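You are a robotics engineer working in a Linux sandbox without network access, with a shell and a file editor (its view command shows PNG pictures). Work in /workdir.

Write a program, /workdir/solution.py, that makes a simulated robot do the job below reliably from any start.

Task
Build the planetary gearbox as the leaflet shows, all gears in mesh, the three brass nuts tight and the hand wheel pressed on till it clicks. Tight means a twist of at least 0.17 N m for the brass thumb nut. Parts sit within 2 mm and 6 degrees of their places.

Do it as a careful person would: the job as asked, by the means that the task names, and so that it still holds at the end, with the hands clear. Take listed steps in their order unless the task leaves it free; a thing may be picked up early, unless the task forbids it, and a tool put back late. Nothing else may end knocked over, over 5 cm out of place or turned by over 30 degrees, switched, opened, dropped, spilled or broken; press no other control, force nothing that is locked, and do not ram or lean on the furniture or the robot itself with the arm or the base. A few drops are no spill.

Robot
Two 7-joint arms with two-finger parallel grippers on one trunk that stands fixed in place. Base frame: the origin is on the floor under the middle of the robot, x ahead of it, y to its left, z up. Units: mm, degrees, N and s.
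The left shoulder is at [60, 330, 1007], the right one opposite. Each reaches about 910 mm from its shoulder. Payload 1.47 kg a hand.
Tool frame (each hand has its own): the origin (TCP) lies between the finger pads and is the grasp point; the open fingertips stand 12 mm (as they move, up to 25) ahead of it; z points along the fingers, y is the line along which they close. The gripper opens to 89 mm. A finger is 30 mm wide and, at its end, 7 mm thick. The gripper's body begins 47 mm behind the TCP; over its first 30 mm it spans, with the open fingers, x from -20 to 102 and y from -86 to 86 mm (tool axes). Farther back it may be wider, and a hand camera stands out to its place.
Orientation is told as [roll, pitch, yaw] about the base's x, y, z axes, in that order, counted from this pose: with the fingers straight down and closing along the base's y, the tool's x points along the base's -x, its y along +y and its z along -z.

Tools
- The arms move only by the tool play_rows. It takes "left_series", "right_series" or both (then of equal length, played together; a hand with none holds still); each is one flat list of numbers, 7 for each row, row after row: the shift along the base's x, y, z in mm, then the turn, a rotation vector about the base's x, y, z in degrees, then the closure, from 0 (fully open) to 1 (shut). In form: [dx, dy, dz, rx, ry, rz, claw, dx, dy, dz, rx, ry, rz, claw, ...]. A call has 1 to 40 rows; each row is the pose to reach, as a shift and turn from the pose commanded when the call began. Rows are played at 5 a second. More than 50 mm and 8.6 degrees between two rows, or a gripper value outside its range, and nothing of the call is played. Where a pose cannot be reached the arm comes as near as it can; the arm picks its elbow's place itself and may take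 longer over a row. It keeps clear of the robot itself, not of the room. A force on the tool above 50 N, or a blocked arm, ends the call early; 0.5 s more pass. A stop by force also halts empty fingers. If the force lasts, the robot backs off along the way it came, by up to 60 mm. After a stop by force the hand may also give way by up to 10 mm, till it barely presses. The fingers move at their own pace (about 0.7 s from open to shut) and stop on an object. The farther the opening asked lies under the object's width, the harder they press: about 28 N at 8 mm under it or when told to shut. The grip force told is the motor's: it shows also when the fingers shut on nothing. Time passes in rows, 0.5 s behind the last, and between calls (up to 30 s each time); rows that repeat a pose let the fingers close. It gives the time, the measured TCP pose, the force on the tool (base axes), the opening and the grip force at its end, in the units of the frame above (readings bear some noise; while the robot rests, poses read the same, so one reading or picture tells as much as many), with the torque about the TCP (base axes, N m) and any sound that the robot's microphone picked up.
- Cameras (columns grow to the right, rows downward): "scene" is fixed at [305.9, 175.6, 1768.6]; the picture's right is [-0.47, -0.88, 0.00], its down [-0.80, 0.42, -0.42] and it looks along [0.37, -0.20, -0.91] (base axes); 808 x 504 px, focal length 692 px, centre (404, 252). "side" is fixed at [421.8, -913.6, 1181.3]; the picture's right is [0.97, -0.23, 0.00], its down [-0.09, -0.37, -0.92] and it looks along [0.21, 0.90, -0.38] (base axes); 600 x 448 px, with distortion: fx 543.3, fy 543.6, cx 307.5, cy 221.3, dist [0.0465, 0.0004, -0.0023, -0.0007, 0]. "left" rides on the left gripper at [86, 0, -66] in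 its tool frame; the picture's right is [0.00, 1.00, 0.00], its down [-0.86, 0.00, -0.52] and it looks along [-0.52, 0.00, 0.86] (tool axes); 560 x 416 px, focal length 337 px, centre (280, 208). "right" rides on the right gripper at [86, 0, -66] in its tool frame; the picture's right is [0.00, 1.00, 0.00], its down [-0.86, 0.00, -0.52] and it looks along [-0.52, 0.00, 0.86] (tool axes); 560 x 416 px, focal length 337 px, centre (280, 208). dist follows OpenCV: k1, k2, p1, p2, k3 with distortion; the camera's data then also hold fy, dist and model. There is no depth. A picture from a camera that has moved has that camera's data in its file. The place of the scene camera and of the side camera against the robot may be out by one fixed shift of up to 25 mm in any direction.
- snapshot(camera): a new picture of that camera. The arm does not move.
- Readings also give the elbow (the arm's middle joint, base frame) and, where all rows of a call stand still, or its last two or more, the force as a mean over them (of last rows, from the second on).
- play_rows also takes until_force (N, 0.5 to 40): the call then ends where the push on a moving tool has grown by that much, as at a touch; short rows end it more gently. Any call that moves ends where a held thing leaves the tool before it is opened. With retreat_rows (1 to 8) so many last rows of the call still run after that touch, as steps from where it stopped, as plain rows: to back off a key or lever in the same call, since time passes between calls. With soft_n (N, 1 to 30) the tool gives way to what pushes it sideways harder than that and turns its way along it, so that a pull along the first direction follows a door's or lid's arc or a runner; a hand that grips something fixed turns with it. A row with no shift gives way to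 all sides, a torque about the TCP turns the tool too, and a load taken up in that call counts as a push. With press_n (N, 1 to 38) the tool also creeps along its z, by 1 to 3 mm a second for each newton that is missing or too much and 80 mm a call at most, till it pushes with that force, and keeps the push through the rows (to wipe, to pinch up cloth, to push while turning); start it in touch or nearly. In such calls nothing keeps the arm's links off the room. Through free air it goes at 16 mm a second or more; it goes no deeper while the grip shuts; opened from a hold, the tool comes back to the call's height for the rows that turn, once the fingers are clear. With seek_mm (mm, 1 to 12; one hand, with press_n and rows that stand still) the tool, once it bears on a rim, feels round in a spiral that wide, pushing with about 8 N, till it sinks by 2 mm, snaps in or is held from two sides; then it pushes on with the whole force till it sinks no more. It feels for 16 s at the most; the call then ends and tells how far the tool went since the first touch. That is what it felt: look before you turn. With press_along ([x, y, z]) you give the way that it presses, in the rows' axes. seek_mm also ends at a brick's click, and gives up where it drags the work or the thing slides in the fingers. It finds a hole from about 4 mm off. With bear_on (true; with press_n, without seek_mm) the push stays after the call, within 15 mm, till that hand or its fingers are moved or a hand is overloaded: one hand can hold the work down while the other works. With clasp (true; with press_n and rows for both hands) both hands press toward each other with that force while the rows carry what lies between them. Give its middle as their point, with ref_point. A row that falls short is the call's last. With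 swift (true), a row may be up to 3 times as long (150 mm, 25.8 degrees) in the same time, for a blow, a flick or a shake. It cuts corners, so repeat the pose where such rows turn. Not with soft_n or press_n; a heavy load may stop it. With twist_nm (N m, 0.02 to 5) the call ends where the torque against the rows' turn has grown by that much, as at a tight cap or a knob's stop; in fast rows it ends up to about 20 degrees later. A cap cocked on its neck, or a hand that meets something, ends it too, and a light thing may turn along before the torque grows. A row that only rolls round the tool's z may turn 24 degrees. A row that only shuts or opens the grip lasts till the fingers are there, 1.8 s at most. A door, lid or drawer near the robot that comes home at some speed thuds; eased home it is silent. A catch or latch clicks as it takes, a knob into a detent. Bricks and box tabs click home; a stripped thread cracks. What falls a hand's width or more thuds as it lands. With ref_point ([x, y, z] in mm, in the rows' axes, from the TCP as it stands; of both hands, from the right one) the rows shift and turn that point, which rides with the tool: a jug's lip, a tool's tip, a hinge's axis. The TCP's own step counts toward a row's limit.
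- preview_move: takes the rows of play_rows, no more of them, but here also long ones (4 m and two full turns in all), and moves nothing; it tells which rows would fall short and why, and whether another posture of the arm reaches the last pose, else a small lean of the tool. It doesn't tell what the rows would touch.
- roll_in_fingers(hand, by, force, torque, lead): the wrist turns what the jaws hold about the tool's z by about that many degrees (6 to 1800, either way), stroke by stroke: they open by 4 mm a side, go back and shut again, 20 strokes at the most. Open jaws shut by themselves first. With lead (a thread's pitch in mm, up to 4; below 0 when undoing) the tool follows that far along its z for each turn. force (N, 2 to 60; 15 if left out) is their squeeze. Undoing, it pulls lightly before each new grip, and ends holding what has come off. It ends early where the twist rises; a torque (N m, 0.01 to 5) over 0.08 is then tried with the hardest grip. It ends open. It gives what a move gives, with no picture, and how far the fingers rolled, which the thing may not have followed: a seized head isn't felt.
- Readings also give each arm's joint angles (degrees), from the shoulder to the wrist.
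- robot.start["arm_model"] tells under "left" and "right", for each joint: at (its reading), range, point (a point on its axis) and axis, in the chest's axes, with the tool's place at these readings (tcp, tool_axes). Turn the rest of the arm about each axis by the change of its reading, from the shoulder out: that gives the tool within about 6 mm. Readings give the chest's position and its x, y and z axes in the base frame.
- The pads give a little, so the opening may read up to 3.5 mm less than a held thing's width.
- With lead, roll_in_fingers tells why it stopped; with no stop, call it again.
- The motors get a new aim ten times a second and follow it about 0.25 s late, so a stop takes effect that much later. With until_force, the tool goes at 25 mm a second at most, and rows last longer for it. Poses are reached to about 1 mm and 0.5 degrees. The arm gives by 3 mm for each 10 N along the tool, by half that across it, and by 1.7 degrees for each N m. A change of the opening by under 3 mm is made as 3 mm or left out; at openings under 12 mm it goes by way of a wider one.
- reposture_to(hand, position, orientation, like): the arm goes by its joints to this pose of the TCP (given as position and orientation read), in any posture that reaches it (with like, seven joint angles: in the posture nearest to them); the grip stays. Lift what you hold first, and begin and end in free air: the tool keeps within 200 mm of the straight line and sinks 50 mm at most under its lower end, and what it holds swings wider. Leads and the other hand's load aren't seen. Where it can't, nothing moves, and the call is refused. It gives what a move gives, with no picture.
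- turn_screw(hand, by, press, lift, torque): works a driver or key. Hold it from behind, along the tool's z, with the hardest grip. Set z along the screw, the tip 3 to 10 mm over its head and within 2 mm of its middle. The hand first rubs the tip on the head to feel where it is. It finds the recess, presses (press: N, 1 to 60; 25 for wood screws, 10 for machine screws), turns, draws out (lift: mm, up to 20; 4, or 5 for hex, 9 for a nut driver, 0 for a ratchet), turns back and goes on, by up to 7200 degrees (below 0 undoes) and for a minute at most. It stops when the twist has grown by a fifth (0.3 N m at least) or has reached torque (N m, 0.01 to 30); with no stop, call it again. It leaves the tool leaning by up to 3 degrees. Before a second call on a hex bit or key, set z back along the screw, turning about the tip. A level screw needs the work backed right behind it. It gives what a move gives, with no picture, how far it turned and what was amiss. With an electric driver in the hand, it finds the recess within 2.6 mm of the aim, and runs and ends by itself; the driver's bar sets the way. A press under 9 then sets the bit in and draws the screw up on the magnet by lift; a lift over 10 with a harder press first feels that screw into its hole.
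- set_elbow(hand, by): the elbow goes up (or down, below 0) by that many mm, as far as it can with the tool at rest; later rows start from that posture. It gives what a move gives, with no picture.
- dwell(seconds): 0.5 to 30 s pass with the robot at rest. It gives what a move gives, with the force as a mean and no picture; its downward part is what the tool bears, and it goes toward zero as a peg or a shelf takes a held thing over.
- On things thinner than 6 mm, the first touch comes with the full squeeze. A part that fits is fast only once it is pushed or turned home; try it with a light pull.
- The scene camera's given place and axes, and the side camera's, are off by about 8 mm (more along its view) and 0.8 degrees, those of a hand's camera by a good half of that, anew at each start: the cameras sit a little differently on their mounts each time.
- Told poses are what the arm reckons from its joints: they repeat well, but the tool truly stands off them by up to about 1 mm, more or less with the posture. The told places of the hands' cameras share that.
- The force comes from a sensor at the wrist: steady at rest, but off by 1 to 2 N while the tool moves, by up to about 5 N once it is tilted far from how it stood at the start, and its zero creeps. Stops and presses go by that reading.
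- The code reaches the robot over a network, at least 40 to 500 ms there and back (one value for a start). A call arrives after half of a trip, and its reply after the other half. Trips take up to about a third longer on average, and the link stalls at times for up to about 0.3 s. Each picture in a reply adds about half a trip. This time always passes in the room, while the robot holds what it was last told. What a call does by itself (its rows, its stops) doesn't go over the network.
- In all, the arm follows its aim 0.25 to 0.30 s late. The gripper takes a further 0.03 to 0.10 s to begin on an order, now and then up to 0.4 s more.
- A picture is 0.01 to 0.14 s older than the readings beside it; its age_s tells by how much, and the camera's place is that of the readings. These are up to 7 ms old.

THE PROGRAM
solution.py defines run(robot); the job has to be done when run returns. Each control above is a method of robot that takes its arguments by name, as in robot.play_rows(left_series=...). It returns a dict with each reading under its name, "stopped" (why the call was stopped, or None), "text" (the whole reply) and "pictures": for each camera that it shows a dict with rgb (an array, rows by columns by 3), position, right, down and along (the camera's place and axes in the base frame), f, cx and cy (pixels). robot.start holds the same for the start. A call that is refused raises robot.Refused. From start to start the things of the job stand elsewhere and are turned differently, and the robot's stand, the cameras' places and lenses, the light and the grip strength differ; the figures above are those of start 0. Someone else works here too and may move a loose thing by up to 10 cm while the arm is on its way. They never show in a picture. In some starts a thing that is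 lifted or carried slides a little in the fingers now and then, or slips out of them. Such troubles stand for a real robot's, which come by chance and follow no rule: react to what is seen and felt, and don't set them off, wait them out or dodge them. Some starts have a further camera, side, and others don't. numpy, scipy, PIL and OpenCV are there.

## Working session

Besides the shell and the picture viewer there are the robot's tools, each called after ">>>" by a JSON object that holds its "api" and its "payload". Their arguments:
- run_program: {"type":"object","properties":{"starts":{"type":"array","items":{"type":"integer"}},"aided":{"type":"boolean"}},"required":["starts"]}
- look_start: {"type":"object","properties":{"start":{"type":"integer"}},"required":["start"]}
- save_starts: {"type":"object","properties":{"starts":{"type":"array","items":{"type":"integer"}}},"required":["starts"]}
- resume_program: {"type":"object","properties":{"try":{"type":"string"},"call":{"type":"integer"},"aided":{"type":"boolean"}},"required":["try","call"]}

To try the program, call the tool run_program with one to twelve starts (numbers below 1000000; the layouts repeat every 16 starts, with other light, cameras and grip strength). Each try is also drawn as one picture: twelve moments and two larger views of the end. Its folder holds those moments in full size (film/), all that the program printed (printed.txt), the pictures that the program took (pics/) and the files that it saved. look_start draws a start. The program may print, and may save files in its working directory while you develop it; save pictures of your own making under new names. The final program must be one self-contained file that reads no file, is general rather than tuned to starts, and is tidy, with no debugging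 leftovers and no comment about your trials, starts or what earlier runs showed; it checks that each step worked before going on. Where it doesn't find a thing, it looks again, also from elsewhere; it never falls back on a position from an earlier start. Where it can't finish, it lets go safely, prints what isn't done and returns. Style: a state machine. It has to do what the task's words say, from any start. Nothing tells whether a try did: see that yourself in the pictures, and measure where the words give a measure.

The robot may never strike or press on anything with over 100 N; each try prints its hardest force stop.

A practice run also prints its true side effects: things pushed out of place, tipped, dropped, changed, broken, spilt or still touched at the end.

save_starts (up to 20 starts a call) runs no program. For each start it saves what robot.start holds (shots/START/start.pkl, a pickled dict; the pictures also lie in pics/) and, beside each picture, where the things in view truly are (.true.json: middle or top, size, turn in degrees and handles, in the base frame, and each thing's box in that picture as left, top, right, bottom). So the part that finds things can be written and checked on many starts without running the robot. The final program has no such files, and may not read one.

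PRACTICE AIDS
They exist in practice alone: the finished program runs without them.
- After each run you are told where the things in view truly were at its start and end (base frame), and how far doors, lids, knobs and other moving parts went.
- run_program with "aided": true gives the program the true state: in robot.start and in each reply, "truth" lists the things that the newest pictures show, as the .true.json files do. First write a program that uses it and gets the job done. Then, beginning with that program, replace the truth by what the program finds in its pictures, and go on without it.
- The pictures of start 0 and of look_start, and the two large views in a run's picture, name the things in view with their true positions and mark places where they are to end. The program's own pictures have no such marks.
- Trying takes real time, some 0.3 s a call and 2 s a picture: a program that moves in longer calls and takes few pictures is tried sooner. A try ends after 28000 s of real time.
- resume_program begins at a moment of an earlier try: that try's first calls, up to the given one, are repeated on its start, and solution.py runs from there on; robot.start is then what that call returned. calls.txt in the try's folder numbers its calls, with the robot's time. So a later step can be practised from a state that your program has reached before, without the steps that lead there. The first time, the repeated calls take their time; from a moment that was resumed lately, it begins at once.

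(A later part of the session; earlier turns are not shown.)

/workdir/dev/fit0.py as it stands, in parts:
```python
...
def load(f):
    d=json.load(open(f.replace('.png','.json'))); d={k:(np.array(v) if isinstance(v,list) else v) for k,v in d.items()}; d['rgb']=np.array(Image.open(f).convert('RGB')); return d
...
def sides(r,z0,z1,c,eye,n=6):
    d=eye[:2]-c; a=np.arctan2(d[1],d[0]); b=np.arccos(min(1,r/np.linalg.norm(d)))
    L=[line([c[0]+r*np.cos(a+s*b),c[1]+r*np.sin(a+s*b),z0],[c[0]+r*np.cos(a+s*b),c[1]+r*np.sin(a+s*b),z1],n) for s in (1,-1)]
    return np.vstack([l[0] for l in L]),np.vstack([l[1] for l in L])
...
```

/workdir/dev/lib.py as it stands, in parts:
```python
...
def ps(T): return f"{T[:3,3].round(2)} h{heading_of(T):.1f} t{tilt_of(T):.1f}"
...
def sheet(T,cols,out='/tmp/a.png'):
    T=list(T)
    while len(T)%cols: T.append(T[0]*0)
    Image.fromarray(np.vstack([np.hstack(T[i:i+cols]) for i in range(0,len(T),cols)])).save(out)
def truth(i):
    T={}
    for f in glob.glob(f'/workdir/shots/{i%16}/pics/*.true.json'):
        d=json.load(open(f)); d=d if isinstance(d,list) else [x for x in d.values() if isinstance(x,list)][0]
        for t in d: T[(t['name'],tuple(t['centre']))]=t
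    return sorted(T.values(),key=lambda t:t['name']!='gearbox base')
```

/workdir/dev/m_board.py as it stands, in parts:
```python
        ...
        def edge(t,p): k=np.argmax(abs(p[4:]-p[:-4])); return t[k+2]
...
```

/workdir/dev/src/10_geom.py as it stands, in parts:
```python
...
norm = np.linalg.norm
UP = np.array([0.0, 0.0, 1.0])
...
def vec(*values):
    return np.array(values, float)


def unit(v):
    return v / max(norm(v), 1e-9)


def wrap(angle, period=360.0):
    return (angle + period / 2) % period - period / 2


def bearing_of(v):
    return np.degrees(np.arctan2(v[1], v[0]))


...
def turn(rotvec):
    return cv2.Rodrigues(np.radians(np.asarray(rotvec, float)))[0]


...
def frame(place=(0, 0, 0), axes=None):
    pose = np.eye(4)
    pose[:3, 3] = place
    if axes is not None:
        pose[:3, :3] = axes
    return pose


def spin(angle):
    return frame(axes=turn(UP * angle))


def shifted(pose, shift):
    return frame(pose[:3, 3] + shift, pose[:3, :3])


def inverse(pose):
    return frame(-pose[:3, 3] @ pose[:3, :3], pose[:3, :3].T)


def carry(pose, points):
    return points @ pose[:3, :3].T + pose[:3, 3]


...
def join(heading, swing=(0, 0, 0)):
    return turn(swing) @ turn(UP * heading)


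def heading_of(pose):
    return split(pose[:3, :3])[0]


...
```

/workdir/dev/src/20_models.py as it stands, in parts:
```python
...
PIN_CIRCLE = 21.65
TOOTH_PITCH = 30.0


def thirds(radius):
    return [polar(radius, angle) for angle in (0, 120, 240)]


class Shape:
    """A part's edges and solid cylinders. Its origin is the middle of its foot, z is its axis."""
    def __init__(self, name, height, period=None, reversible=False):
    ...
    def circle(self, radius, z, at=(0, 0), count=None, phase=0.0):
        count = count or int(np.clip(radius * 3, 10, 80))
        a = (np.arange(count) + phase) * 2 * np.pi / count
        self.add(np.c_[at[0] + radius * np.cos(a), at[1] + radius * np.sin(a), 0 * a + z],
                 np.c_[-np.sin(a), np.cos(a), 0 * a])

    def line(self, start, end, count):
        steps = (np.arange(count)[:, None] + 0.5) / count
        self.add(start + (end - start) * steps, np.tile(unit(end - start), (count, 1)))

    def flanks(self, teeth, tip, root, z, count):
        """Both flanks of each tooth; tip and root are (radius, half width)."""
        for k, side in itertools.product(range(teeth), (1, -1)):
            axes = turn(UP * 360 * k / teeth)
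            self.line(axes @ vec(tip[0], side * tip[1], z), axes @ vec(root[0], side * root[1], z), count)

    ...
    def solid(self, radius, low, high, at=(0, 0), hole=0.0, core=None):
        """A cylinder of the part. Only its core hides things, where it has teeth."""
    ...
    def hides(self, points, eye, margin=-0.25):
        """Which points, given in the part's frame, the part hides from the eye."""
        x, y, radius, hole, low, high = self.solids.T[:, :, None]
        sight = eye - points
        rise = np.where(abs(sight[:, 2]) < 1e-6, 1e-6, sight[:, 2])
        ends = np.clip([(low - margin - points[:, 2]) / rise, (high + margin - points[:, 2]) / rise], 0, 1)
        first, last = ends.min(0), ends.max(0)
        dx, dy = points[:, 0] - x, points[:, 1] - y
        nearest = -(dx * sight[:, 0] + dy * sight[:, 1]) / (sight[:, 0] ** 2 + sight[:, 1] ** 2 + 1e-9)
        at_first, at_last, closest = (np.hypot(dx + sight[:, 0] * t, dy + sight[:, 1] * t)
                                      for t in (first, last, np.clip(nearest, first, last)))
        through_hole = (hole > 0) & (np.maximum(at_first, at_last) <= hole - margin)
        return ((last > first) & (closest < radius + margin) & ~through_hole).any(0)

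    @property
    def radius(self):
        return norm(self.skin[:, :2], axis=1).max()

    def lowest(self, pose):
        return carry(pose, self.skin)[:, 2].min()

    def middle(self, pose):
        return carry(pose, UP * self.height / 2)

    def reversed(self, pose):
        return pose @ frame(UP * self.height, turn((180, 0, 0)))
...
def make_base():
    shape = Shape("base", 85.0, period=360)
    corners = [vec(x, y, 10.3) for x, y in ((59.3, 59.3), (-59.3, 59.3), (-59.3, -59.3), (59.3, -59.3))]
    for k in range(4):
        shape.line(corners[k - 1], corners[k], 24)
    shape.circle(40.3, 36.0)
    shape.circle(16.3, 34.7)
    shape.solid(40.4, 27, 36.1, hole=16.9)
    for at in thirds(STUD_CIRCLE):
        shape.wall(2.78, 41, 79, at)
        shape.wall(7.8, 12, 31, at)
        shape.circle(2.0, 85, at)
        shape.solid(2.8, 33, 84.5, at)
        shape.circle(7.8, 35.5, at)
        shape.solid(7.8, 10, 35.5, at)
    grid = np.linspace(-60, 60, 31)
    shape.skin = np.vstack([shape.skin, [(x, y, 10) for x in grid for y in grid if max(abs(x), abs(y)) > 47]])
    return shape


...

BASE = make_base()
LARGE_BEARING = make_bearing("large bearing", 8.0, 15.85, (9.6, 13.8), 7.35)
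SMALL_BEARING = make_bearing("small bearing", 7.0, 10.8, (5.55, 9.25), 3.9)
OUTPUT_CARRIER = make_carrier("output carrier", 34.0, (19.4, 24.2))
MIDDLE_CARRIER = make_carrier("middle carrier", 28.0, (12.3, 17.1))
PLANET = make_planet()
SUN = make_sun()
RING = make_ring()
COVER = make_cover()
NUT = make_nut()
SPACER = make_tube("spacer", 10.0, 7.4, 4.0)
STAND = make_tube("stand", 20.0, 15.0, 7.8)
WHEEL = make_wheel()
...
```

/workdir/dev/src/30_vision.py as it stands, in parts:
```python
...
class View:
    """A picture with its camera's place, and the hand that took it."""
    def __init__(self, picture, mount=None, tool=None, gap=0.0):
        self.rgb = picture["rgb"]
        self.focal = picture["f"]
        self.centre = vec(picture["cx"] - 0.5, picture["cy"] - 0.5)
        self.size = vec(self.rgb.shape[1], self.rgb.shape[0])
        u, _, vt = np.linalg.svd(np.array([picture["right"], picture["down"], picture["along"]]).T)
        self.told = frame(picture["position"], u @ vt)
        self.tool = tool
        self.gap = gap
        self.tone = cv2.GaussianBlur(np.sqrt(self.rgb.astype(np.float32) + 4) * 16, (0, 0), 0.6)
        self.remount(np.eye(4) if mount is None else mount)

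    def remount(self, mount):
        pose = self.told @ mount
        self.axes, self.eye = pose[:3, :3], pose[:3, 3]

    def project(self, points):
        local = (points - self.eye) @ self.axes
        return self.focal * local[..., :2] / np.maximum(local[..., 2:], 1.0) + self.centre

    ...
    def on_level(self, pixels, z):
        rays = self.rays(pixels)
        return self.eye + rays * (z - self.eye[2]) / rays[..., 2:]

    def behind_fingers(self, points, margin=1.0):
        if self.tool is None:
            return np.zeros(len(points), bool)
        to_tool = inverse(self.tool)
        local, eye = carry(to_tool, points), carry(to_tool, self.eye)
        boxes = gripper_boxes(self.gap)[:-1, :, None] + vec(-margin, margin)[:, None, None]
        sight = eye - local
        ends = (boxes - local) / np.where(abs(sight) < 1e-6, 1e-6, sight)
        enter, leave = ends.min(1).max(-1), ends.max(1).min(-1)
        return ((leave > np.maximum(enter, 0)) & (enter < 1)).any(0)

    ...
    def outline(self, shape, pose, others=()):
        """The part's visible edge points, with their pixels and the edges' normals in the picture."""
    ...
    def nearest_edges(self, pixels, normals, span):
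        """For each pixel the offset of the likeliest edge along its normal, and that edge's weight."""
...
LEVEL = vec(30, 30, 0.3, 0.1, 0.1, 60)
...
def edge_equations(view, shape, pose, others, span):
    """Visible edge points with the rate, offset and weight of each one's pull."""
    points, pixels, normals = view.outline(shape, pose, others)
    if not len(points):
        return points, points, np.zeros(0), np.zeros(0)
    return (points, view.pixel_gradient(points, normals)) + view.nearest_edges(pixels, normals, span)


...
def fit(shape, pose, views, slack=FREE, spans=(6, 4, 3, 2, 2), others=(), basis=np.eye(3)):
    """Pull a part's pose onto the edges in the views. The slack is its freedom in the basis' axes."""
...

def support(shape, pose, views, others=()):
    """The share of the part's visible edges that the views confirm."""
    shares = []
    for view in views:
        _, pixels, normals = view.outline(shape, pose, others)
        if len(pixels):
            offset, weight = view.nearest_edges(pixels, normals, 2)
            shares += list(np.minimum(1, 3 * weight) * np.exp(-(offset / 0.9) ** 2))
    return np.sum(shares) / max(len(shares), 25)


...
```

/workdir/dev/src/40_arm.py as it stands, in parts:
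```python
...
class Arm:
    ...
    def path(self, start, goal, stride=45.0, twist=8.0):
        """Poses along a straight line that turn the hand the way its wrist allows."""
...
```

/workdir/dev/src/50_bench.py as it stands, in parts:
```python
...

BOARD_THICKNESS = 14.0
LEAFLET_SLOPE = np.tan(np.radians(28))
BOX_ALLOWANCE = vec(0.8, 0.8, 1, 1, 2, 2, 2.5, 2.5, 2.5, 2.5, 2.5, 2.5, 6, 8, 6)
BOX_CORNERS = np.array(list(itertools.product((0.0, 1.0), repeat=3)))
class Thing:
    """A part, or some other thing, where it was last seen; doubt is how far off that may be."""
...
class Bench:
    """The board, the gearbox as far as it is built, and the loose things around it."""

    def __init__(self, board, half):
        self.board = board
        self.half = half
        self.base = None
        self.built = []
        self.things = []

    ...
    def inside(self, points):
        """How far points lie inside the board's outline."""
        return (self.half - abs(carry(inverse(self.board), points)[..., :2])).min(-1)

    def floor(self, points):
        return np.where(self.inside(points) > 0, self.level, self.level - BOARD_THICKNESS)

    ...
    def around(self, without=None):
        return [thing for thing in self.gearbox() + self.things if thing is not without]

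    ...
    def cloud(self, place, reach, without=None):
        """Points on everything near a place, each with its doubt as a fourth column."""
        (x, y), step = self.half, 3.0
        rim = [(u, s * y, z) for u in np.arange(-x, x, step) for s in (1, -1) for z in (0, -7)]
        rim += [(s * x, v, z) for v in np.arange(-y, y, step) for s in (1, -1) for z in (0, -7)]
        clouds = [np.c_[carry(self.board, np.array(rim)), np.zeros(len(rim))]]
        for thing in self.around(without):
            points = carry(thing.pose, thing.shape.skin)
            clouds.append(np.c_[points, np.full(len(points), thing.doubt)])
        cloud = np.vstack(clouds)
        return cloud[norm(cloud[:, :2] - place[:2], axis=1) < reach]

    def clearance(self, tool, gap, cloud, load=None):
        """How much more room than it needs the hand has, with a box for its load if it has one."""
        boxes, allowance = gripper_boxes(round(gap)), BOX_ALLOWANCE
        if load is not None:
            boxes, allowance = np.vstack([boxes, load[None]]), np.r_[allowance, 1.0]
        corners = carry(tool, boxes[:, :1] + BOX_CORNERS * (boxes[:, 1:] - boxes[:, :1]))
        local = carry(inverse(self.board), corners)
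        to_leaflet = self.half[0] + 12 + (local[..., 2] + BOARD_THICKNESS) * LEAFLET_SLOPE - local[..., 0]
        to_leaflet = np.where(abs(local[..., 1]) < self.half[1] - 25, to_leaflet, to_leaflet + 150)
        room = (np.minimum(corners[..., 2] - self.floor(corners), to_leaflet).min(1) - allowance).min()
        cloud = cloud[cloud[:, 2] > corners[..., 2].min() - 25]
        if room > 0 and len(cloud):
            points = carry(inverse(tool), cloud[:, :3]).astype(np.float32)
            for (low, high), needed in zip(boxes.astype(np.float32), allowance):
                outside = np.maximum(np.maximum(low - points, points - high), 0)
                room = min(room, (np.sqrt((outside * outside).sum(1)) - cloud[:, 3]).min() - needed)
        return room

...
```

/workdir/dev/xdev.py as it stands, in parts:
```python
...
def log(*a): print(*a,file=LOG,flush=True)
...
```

View /tmp/a.png

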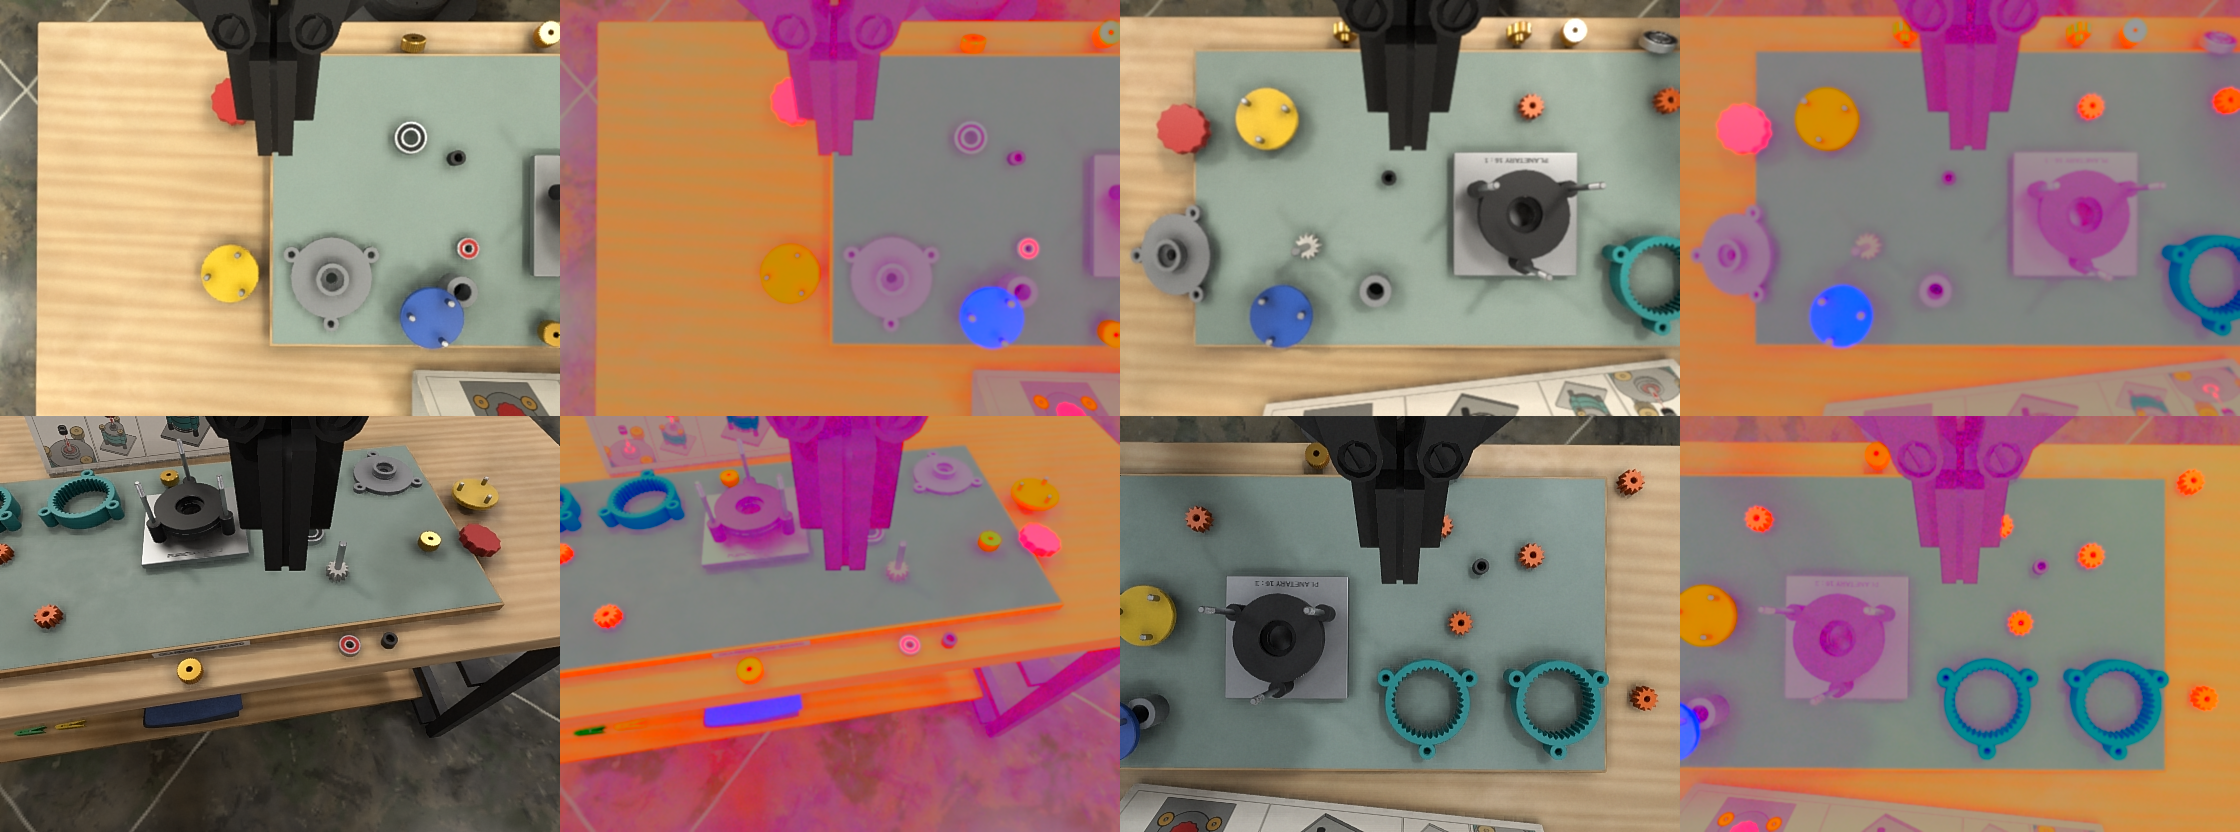

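```bash
cd /workdir/dev; python3 - <<'E'
import re
p='src/20_models.py'; s=open(p).read()
s=s.replace('''    @property
    def radius(self):
        return norm(self.skin[:, :2], axis=1).max()
''','''    @functools.cached_property
    def radius(self):
        return norm(self.skin[:, :2], axis=1).max()

    @functools.cached_property
    def size(self):
        """The radius of the ball round the part's middle that holds it."""
        return norm(self.skin - UP * self.height / 2, axis=1).max()
''')
s=s.replace('''    def flanks(self, teeth''','''    def polygon(self, corners, count):
        for k in range(len(corners)):
            self.line(vec(*corners[k - 1]), vec(*corners[k]), count)

    def flanks(self, teeth''')
s=s.replace('''    corners = [vec(x, y, 10.3) for x, y in ((59.3, 59.3), (-59.3, 59.3), (-59.3, -59.3), (59.3, -59.3))]
    for k in range(4):
        shape.line(corners[k - 1], corners[k], 24)
''','''    shape.polygon(SQUARE * 59.3 + UP * 10.3, 24)
''')
s=s.replace('''    grid = np.linspace(-60, 60, 31)
    shape.skin = np.vstack([shape.skin, [(x, y, 10) for x in grid for y in grid if max(abs(x), abs(y)) > 47]])
    return shape
''','''    shape.solid(58.0, 0, 9.5, hole=1)
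    grid = np.linspace(-60, 60, 31)
    plate = [(x, y, z) for x in grid for y in grid for z in (2, 10)
             if np.hypot(x, y) > 56 and (z == 10 or max(abs(x), abs(y)) == 60)]
    shape.skin = np.vstack([shape.skin, plate])
    return shape


def make_board():
    shape = Shape("board", 0.0)
    shape.polygon(SQUARE * (*BOARD_HALF, 0), 60)
    x, y = BOARD_HALF
    rim = [(u, side * y) for u in np.arange(-x, x, 3) for side in (1, -1)]
    rim += [(side * x, v) for v in np.arange(-y, y, 3) for side in (1, -1)]
    shape.skin = np.array([(u, v, z) for u, v in rim for z in (0, -BOARD_THICKNESS / 2)])
    return shape


def make_leaflet():
    """The sheet lies in its own y-z plane, with the origin in the middle of its lower edge."""
    width, height = LEAFLET_SIZE
    shape = Shape("leaflet", height)
    shape.polygon([(0, y * width / 2, (z + 1) * height / 2) for y, z, _ in SQUARE], 40)
    shape.skin = np.array([(0, y, z) for y in np.linspace(-width / 2, width / 2, 60)
                           for z in np.linspace(0, height, 43)])
    return shape
''')
s=s.replace('''TOOTH_PITCH = 30.0
''','''TOOTH_PITCH = 30.0
BOARD_HALF = vec(147, 317)
BOARD_THICKNESS = 14.0
LEAFLET_SIZE = vec(410, 297)
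LEAFLET_LEAN = 30.0
SQUARE = np.array([(1.0, 1, 0), (-1, 1, 0), (-1, -1, 0), (1, -1, 0)])
''')
s=s.replace('BASE = make_base()\n','BOARD = make_board()\nLEAFLET = make_leaflet()\nBASE = make_base()\n')
s=s.replace('''        x, y, radius, hole, low, high = self.solids.T[:, :, None]
''','''        x, y, radius, hole, low, high = self.solids.T[:, :, None]
''')
open(p,'w').write(s)

p='src/30_vision.py'; s=open(p).read()
s=s.replace('''        self.remount(np.eye(4) if mount is None else mount)
''','''        logs = np.log(cv2.GaussianBlur(self.rgb.astype(np.float32), (0, 0), 0.8) + 6)
        self.light, self.chroma = logs[..., 1], logs[..., ::2] - logs[..., 1:2]
        self.foreground = self.tints = None
        self.remount(np.eye(4) if mount is None else mount)
''')
s=s.replace('''    def behind_fingers(self''','''    def pixels(self, step=1):
        return np.stack(np.meshgrid(*(np.arange((step - 1) / 2, n, step) for n in self.size)), -1)

    def lookup(self, image, points):
        """An image's values where the points show; nought outside it."""
        grid = np.clip(self.project(points), -9, 9999).astype(np.float32)
        return cv2.remap(image, grid[..., 0], grid[..., 1], cv2.INTER_LINEAR)

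    def scale(self, place):
        """Pixels to a mm at a place."""
        return self.focal / max((place - self.eye) @ self.axes[:, 2], 20)

    def behind_fingers(self''')
open(p,'w').write(s)

p='src/50_bench.py'; s=open(p).read()
s=s.replace('''BOARD_THICKNESS = 14.0
LEAFLET_SLOPE = np.tan(np.radians(28))
''','')
s=s.replace('''    def __init__(self, board, half):
        self.board = board
        self.half = half
''','''    def __init__(self, board):
        self.board = board
        self.leaflet = None
''')
s=s.replace('(self.half - abs(','(BOARD_HALF - abs(')
a=s.index('        (x, y), step = self.half, 3.0'); b=s.index('            points = carry(thing.pose, thing.shape.skin)')
s=s[:a]+'''        clouds = []
        for thing in [Thing(BOARD, self.board), Thing(LEAFLET, self.leaflet, 4.0)] + self.around(without):
'''+s[b:]
a=s.index('        local = carry(inverse(self.board), corners)'); b=s.index('        cloud = cloud[cloud[:, 2] > corners')
s=s[:a]+'''        room = ((corners[..., 2] - self.floor(corners)).min(1) - allowance).min()
'''+s[b:]
s=s.replace('self.half[','BOARD_HALF[')
open(p,'w').write(s)
E
cat > src/60_finding.py <<'E'
# ---------------------------------------------------------------- finding things

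# Colours are log ratios of red and of blue to green, counted from those of the board; shadows hardly change them.
WOOD = vec(0.33, -0.28)
GREY = vec(0.16, 0.04)
HUES = {"teal": 180, "blue": 135, "yellow": -76, "orange": -37, "red": -2}
TINTS = {
    RING: ("teal",), OUTPUT_CARRIER: ("blue",), MIDDLE_CARRIER: ("yellow",), NUT: ("yellow", "grey"),
    PLANET: ("orange",), WHEEL: ("red",), BASE: ("grey",), COVER: ("grey",), STAND: ("grey",),
    LARGE_BEARING: ("grey",), SUN: ("grey",), SMALL_BEARING: ("red", "grey"), SPACER: ("grey",),
}
TABLE_MARGIN = {"front": 40.0, "back": 110.0, "side": 170.0}


def disc(radius):
    return cv2.getStructuringElement(cv2.MORPH_ELLIPSE, (2 * int(round(radius)) + 1,) * 2)


def opened(mask, radius):
    return cv2.morphologyEx(mask.astype(np.uint8), cv2.MORPH_OPEN, disc(radius))


def wood_colour(view):
    """The commonest colour among the brighter pixels of a wide picture."""
    colours = view.chroma[view.light > np.median(view.light)]
    counts, *edges = np.histogram2d(*colours.T, bins=50, range=[(-1, 1), (-1.4, 0.6)])
    peak = np.unravel_index(cv2.GaussianBlur(counts, (0, 0), 1).argmax(), counts.shape)
    guess = vec(edges[0][peak[0]], edges[1][peak[1]]) + 0.02
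    return np.median(colours[norm(colours - guess, axis=1) < 0.1], 0)


def find_board(view):
    """The pose of the board's top in a wide picture; its known length tells how far below the camera it is."""
    wood = wood_colour(view)
    brightness = np.median(view.light[norm(view.chroma - wood, axis=2) < 0.08])
    green = (norm(view.chroma - wood + WOOD, axis=2) < 0.14) & (view.light > brightness - 0.9)
    count, labels, stats, _ = cv2.connectedComponentsWithStats(opened(green, 3))
    for label in 1 + np.argsort(-stats[1:, cv2.CC_STAT_AREA])[:3]:
        spots = view.on_level(np.argwhere(labels == label)[:, ::-1], view.eye[2] - 1000)
        corners = cv2.boxPoints(cv2.minAreaRect(spots[:, :2].astype(np.float32)))
        short, long = sorted((corners[1] - corners[0], corners[2] - corners[1]), key=norm)
        middle = view.eye + (vec(*corners.mean(0), spots[0, 2]) - view.eye) * 2 * BOARD_HALF[1] / norm(long)
        if abs(norm(short) / norm(long) - BOARD_HALF[0] / BOARD_HALF[1]) < 0.05:
            pose = frame(middle, join(wrap(bearing_of(short), 180)))
            pose = fit(BOARD, pose, [view], vec(30, 30, 30, 0.01, 0.01, 5), spans=(5, 4, 3, 2))
            if support(BOARD, pose, [view]) > 0.3:
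                return pose
    return None


def find_leaflet(view, board):
    """The leaflet's pose, from the step between paper and wood along its lower edge and its sides."""
    paper = np.clip(norm(view.chroma - wood_colour(view), axis=2) / 0.2, 0, 1).astype(np.float32)
    half = LEAFLET_SIZE[0] / 2
    border = [(0, y, 0, 0, 1) for y in np.linspace(-half + 8, half - 8, 24)]
    border += [(0, side * half, z, -side, 0) for z in np.linspace(10, 130, 8) for side in (1, -1)]
    border = np.array(border)
    inward = np.c_[0 * border[:, 0], border[:, 3:]] * 5
    places = carry(board, np.array([(BOARD_HALF[0] + x, y, -BOARD_THICKNESS)
                                    for x in range(5, 160, 4) for y in range(-240, 241, 5)]))
    best = (-1, None)
    for heading in np.arange(-26, 26.1, 2) + heading_of(board):
        axes = turn(UP * heading) @ turn((0, LEAFLET_LEAN, 0))
        inner, outer = (view.lookup(paper, places[:, None] + (border[:, :3] + way) @ axes.T)
                        for way in (inward, -inward))
        step = (inner - outer).mean(1)
        if step.max() > best[0]:
            best = (step.max(), frame(places[step.argmax()], axes))
    return fit(LEAFLET, best[1], [view], vec(5, 5, 0.01, 0.01, 0.01, 1), spans=(3, 2, 2))


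def read(bench, view):
    """Mark what the view shows: 1 for a thing, -1 for bare board or table, 0 where there is no telling."""
    rays = view.rays(view.pixels()).astype(np.float32)
    to_board = inverse(bench.board)
    eye, local = carry(to_board, view.eye), rays @ to_board[:3, :3].T.astype(np.float32)
    top, foot = (eye[:2] + local[..., :2] * (z - eye[2]) / np.minimum(local[..., 2:], -0.05)
                 for z in (0, -BOARD_THICKNESS))
    fringe = 1 + 1.5 / view.scale(view.on_level(view.centre, bench.level))
    depth = (BOARD_HALF - abs(top)).min(-1)
    on_board, on_table = depth > fringe, depth < -fringe
    on_side = (depth <= fringe) & ((BOARD_HALF - abs(foot)).min(-1) > -fringe)
    known = ((foot[..., 0] > -BOARD_HALF[0] - TABLE_MARGIN["front"])
             & (foot[..., 0] < BOARD_HALF[0] + TABLE_MARGIN["back"])
             & (abs(foot[..., 1]) < BOARD_HALF[1] + TABLE_MARGIN["side"]) & ~masked_off(bench, view))
    bare = [(known & area)[::3, ::3] for area in (on_board, on_table & ~on_side)]
    colours = [np.median(view.chroma[::3, ::3][area], 0) if area.sum() > 400 else None for area in bare]
    board = colours[0] if colours[0] is not None else colours[1] - WOOD if colours[1] is not None else 0 * WOOD
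    wood = WOOD if colours[1] is None or norm(colours[1] - board - WOOD) > 0.2 else colours[1] - board
    chroma = view.chroma - board.astype(np.float32)
    light = view.light - np.median(view.light[::3, ::3][bare[0] | bare[1] | ~known[::3, ::3].any()])
    along = chroma @ wood / (wood @ wood)
    from_board = np.maximum(norm(chroma, axis=2) / 0.1, light / 0.6)
    from_wood = norm(chroma - np.clip(along, 0.9, 1.35)[..., None] * wood, axis=2) / 0.2
    from_either = norm(chroma - np.clip(along, 0, 1.5)[..., None] * wood, axis=2) / 0.2
    apart = np.where(on_board, from_board, np.where(on_table, from_wood, from_either))
    apart = np.maximum(apart, -light / 1.6)
    view.foreground = (np.clip(4 * (apart - 1), -1, 1) * known).astype(np.float32)
    view.on_side = on_side
    offset = chroma - GREY
    hue = np.degrees(np.arctan2(offset[..., 1], offset[..., 0]))
    nearest = np.argmin([abs(wrap(hue - angle)) for angle in HUES.values()], 0)
    coloured = norm(offset, axis=2) > 0.3
    view.tints = {name: coloured & (nearest == k) for k, name in enumerate(HUES)}
    view.tints["grey"] = ~coloured


def masked_off(bench, view):
    """The pixels taken up by the hand and the leaflet."""
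    coarse = view.pixels(4)
    rays = view.rays(coarse.reshape(-1, 2))
    to_sheet = inverse(bench.leaflet)
    eye, local = carry(to_sheet, view.eye), rays @ to_sheet[:3, :3].T
    spot = eye - local * eye[0] / np.maximum(local[:, :1], 1e-3)
    mask = (abs(spot[:, 1:] - (0, LEAFLET_SIZE[1] / 2)) < LEAFLET_SIZE / 2 + 5).all(1)
    mask |= view.behind_fingers(view.eye + 400 * rays, margin=2.5)
    mask = mask.reshape(coarse.shape[:2]).astype(np.float32)
    return cv2.resize(mask, view.light.shape[::-1]) > 0.2


def likeness(view, shape):
    """The foreground, where it has the colour of a part."""
    matching = np.any([view.tints[tint] for tint in TINTS[shape]], 0)
    return np.where(matching | (view.foreground < 0), view.foreground, -0.15 * view.foreground)


def square_grid(count):
    steps = np.arange(-count, count + 1.0)
    return np.stack(np.meshgrid(steps, steps), -1)


def facing_plane(view, place):
    """Two directions across the line of sight to a place."""
    sight = unit(place - view.eye)
    across = unit(np.cross(view.axes[:, 1], sight))
    return np.array([across, np.cross(sight, across)])


def silhouette(view, shape, pose, points):
    """Which of the points lie on a line of sight through the part."""
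    to_part = inverse(pose)
    beyond = carry(to_part, view.eye + 2 * (points.reshape(-1, 3) - view.eye))
    return shape.hides(beyond, carry(to_part, view.eye), margin=0.3).reshape(points.shape[:-1])


def likely_poses(shape, near, reach, views, attitudes, levels):
    """For each attitude the resting pose whose silhouettes cover most of the part's colour, the best first."""
    step = max(0.7, shape.size / 16)
    inner = int(shape.size / step) + 2
    outer = int((reach + 25) / step)
    shifts = square_grid(int(reach / step)).reshape(-1, 2) * step
    shifts = np.c_[shifts, 0 * shifts[:, 0]][norm(shifts, axis=1) <= reach]
    patches = []
    for view in views:
        basis = facing_plane(view, near)
        patch = view.lookup(likeness(view, shape), near + square_grid(inner + outer) @ basis * step)
        patches.append((view, basis, patch, near + square_grid(inner) @ basis * step))
    found = []
    for axes in attitudes:
        pose = frame(near - axes[:, 2] * shape.height / 2, axes)
        moves = np.vstack([shifts + UP * (level - shape.lowest(pose)) for level in levels])
        total = np.zeros(len(moves))
        for view, basis, patch, plane in patches:
            cover = cv2.matchTemplate(patch, silhouette(view, shape, pose, plane).astype(np.float32), cv2.TM_CCORR)
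            sight = near - view.eye
            cells = moves @ basis.T / step / (1 + moves @ sight / (sight @ sight))[:, None]
            columns, rows = np.clip(np.round(cells).astype(int) + outer, 0, 2 * outer).T
            total += cover[rows, columns]
        found.append((total.max(), shifted(pose, moves[total.argmax()])))
    return [pose for _, pose in sorted(found, key=lambda item: -item[0])]


def best_heading(shape, pose, views, others, span=2):
    if not shape.period:
        return pose
    step = np.degrees(0.7 * span / views[0].scale(pose[:3, 3]) / min(shape.radius, 50))
    turns = np.linspace(0, shape.period, int(np.ceil(shape.period / step)), endpoint=False)
    return max((pose @ spin(angle) for angle in turns), key=lambda p: support(shape, p, views, others, span))
E
python3 - <<'E'
p='/workdir/dev/src/30_vision.py'; s=open(p).read()
s=s.replace('def support(shape, pose, views, others=()):','def support(shape, pose, views, others=(), span=2):').replace('view.nearest_edges(pixels, normals, 2)\n','view.nearest_edges(pixels, normals, span)\n').replace('np.exp(-(offset / 0.9) ** 2)','np.exp(-(offset / (0.45 * span)) ** 2)')
open(p,'w').write(s)
E
cat > /tmp/v3.py <<'E'
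import sys; sys.path.insert(0,'/workdir/dev')
from lib import *
T=[]
for s in range(16):
    v=View(pickle.load(open(f'/workdir/shots/{s}/start.pkl','rb'))['pictures']['scene']); t0=time.time()
    B=find_board(v)
    if B is None: print(s,'no board'); T.append(cv2.resize(v.rgb,(480,300))); continue
    b=Bench(B); b.leaflet=find_leaflet(v,B); read(b,v)
    P=likely_poses(BASE,B[:3,3]+UP*42,130,[v],[np.eye(3)],[b.level])[0]
    P=best_heading(BASE,P,[v],(),3); P=fit(BASE,P,[v],LEVEL,spans=(3,2,2))
    print(s,ps(B),round(support(BOARD,B,[v]),2),'| leaf',ps(inverse(B)@b.leaflet),round(support(LEAFLET,b.leaflet,[v]),2),'| base',ps(inverse(B)@P),round(support(BASE,P,[v]),2),(P[:2,3]-truth(s)[0]['centre'][:2]).round(),round(time.time()-t0,1))
    im=v.rgb.copy(); im[v.foreground>0]=(255,0,255); im[v.foreground==0]//=2
    for sh,Q in ((BOARD,B),(LEAFLET,b.leaflet),(BASE,P)):
        for q in v.outline(sh,Q)[1]: cv2.circle(im,tuple(q.round().astype(int)),1,(0,255,0),-1)
    T.append(cv2.resize(im,(480,300),interpolation=cv2.INTER_AREA))
sheet(T,4)
E
python3 /tmp/v3.py
```

```text
0 [691.07 -69.67 751.94] h0.0 t0.0 0.74 | leaf [183.75  44.05 -14.  ] h-0.9 t30.0 0.79 | base [16.3  -0.2  -0.07] h0.2 t0.0 0.81 [-8.  0.] 0.9
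1 [ 690.57 -118.84  738.26] h-0.8 t0.0 0.76 | leaf [215.81  39.1  -14.  ] h-9.9 t30.0 0.65 | base [16.99  0.56 -0.06] h0.1 t0.0 0.8 [-7.  1.] 0.7
2 [685.93  38.32 741.4 ] h-0.1 t0.0 0.66 | leaf [188.98 -44.34 -14.  ] h6.5 t30.0 0.94 | base [15.81 -0.2  -0.06] h0.1 t0.0 0.75 [-13.   8.] 0.8
3 [ 707.37 -116.98  750.48] h-0.4 t0.0 0.75 | leaf [185.57   7.98 -14.  ] h2.9 t30.0 0.83 | base [15.72 -0.33 -0.1 ] h-0.0 t0.0 0.78 [8. 3.] 0.8
4 [ 702.08 -177.    769.78] h0.2 t0.0 0.58 | leaf [207.34   2.64 -14.  ] h4.4 t30.0 0.91 | base [15.11 -0.02 -0.06] h-0.0 t0.0 0.75 [ 2. -7.] 0.9
5 [696.09 -25.59 732.45] h0.8 t0.0 0.72 | leaf [187.89  44.99 -14.  ] h-5.3 t30.0 0.89 | base [16.38  0.73 -0.07] h0.1 t0.0 0.8 [-3. -5.] 0.7
6 [ 686.07 -183.12  740.57] h-0.4 t0.0 0.74 | leaf [201.83  20.38 -14.  ] h-3.1 t30.0 0.85 | base [16.43  0.01 -0.03] h0.2 t0.0 0.79 [-12. -13.] 0.8
7 [688.74 -67.41 752.83] h-0.4 t0.0 0.69 | leaf [189.59  38.21 -14.  ] h3.2 t30.0 0.83 | base [16.72 -3.14 -0.01] h-5.8 t0.0 0.4 [-10.  -1.] 0.8
8 [708.93 -64.74 756.52] h-0.4 t0.0 0.67 | leaf [191.7  -21.32 -14.  ] h-2.8 t30.0 0.88 | base [16.06 -0.76 -0.07] h0.1 t0.0 0.81 [10.  4.] 0.9
9 [684.39  48.24 750.8 ] h-0.4 t0.0 0.69 | leaf [195.3   -8.92 -14.  ] h3.2 t30.0 0.89 | base [15.61  0.7  -0.05] h0.3 t0.0 0.78 [2. 4.] 0.9
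10 [703.31  20.87 742.59] h-0.5 t0.0 0.7 | leaf [210.68  19.62 -14.  ] h-0.9 t30.0 0.81 | base [16.23  0.22 -0.05] h0.1 t0.0 0.78 [ 5. -9.] 0.8
11 no board
12 [701.78 -64.48 749.76] h-0.4 t0.0 0.71 | leaf [213.31   4.21 -14.  ] h7.6 t30.0 0.68 | base [15.82 -0.99 -0.06] h0.0 t0.0 0.76 [3. 4.] 0.9
13 [700.52  34.79 734.29] h-0.1 t0.0 0.68 | leaf [216.79  17.08 -14.  ] h-12.7 t30.0 0.82 | base [15.75 -0.64 -0.03] h0.3 t0.0 0.75 [1. 4.] 0.9
14 [681.52 -71.96 748.49] h1.6 t0.0 0.74 | leaf [203.43  14.68 -14.  ] h-4.1 t30.0 0.71 | base [16.7   1.57 -0.06] h0.1 t0.0 0.8 [-4. -3.] 1.0
15 [ 683.17 -163.11  747.47] h0.6 t0.0 0.67 | leaf [208.63 -37.41 -14.  ] h4.8 t30.0 0.68 | base [17.42 -0.78 -0.03] h0.1 t0.0 0.77 [-14.   6.] 0.8
```

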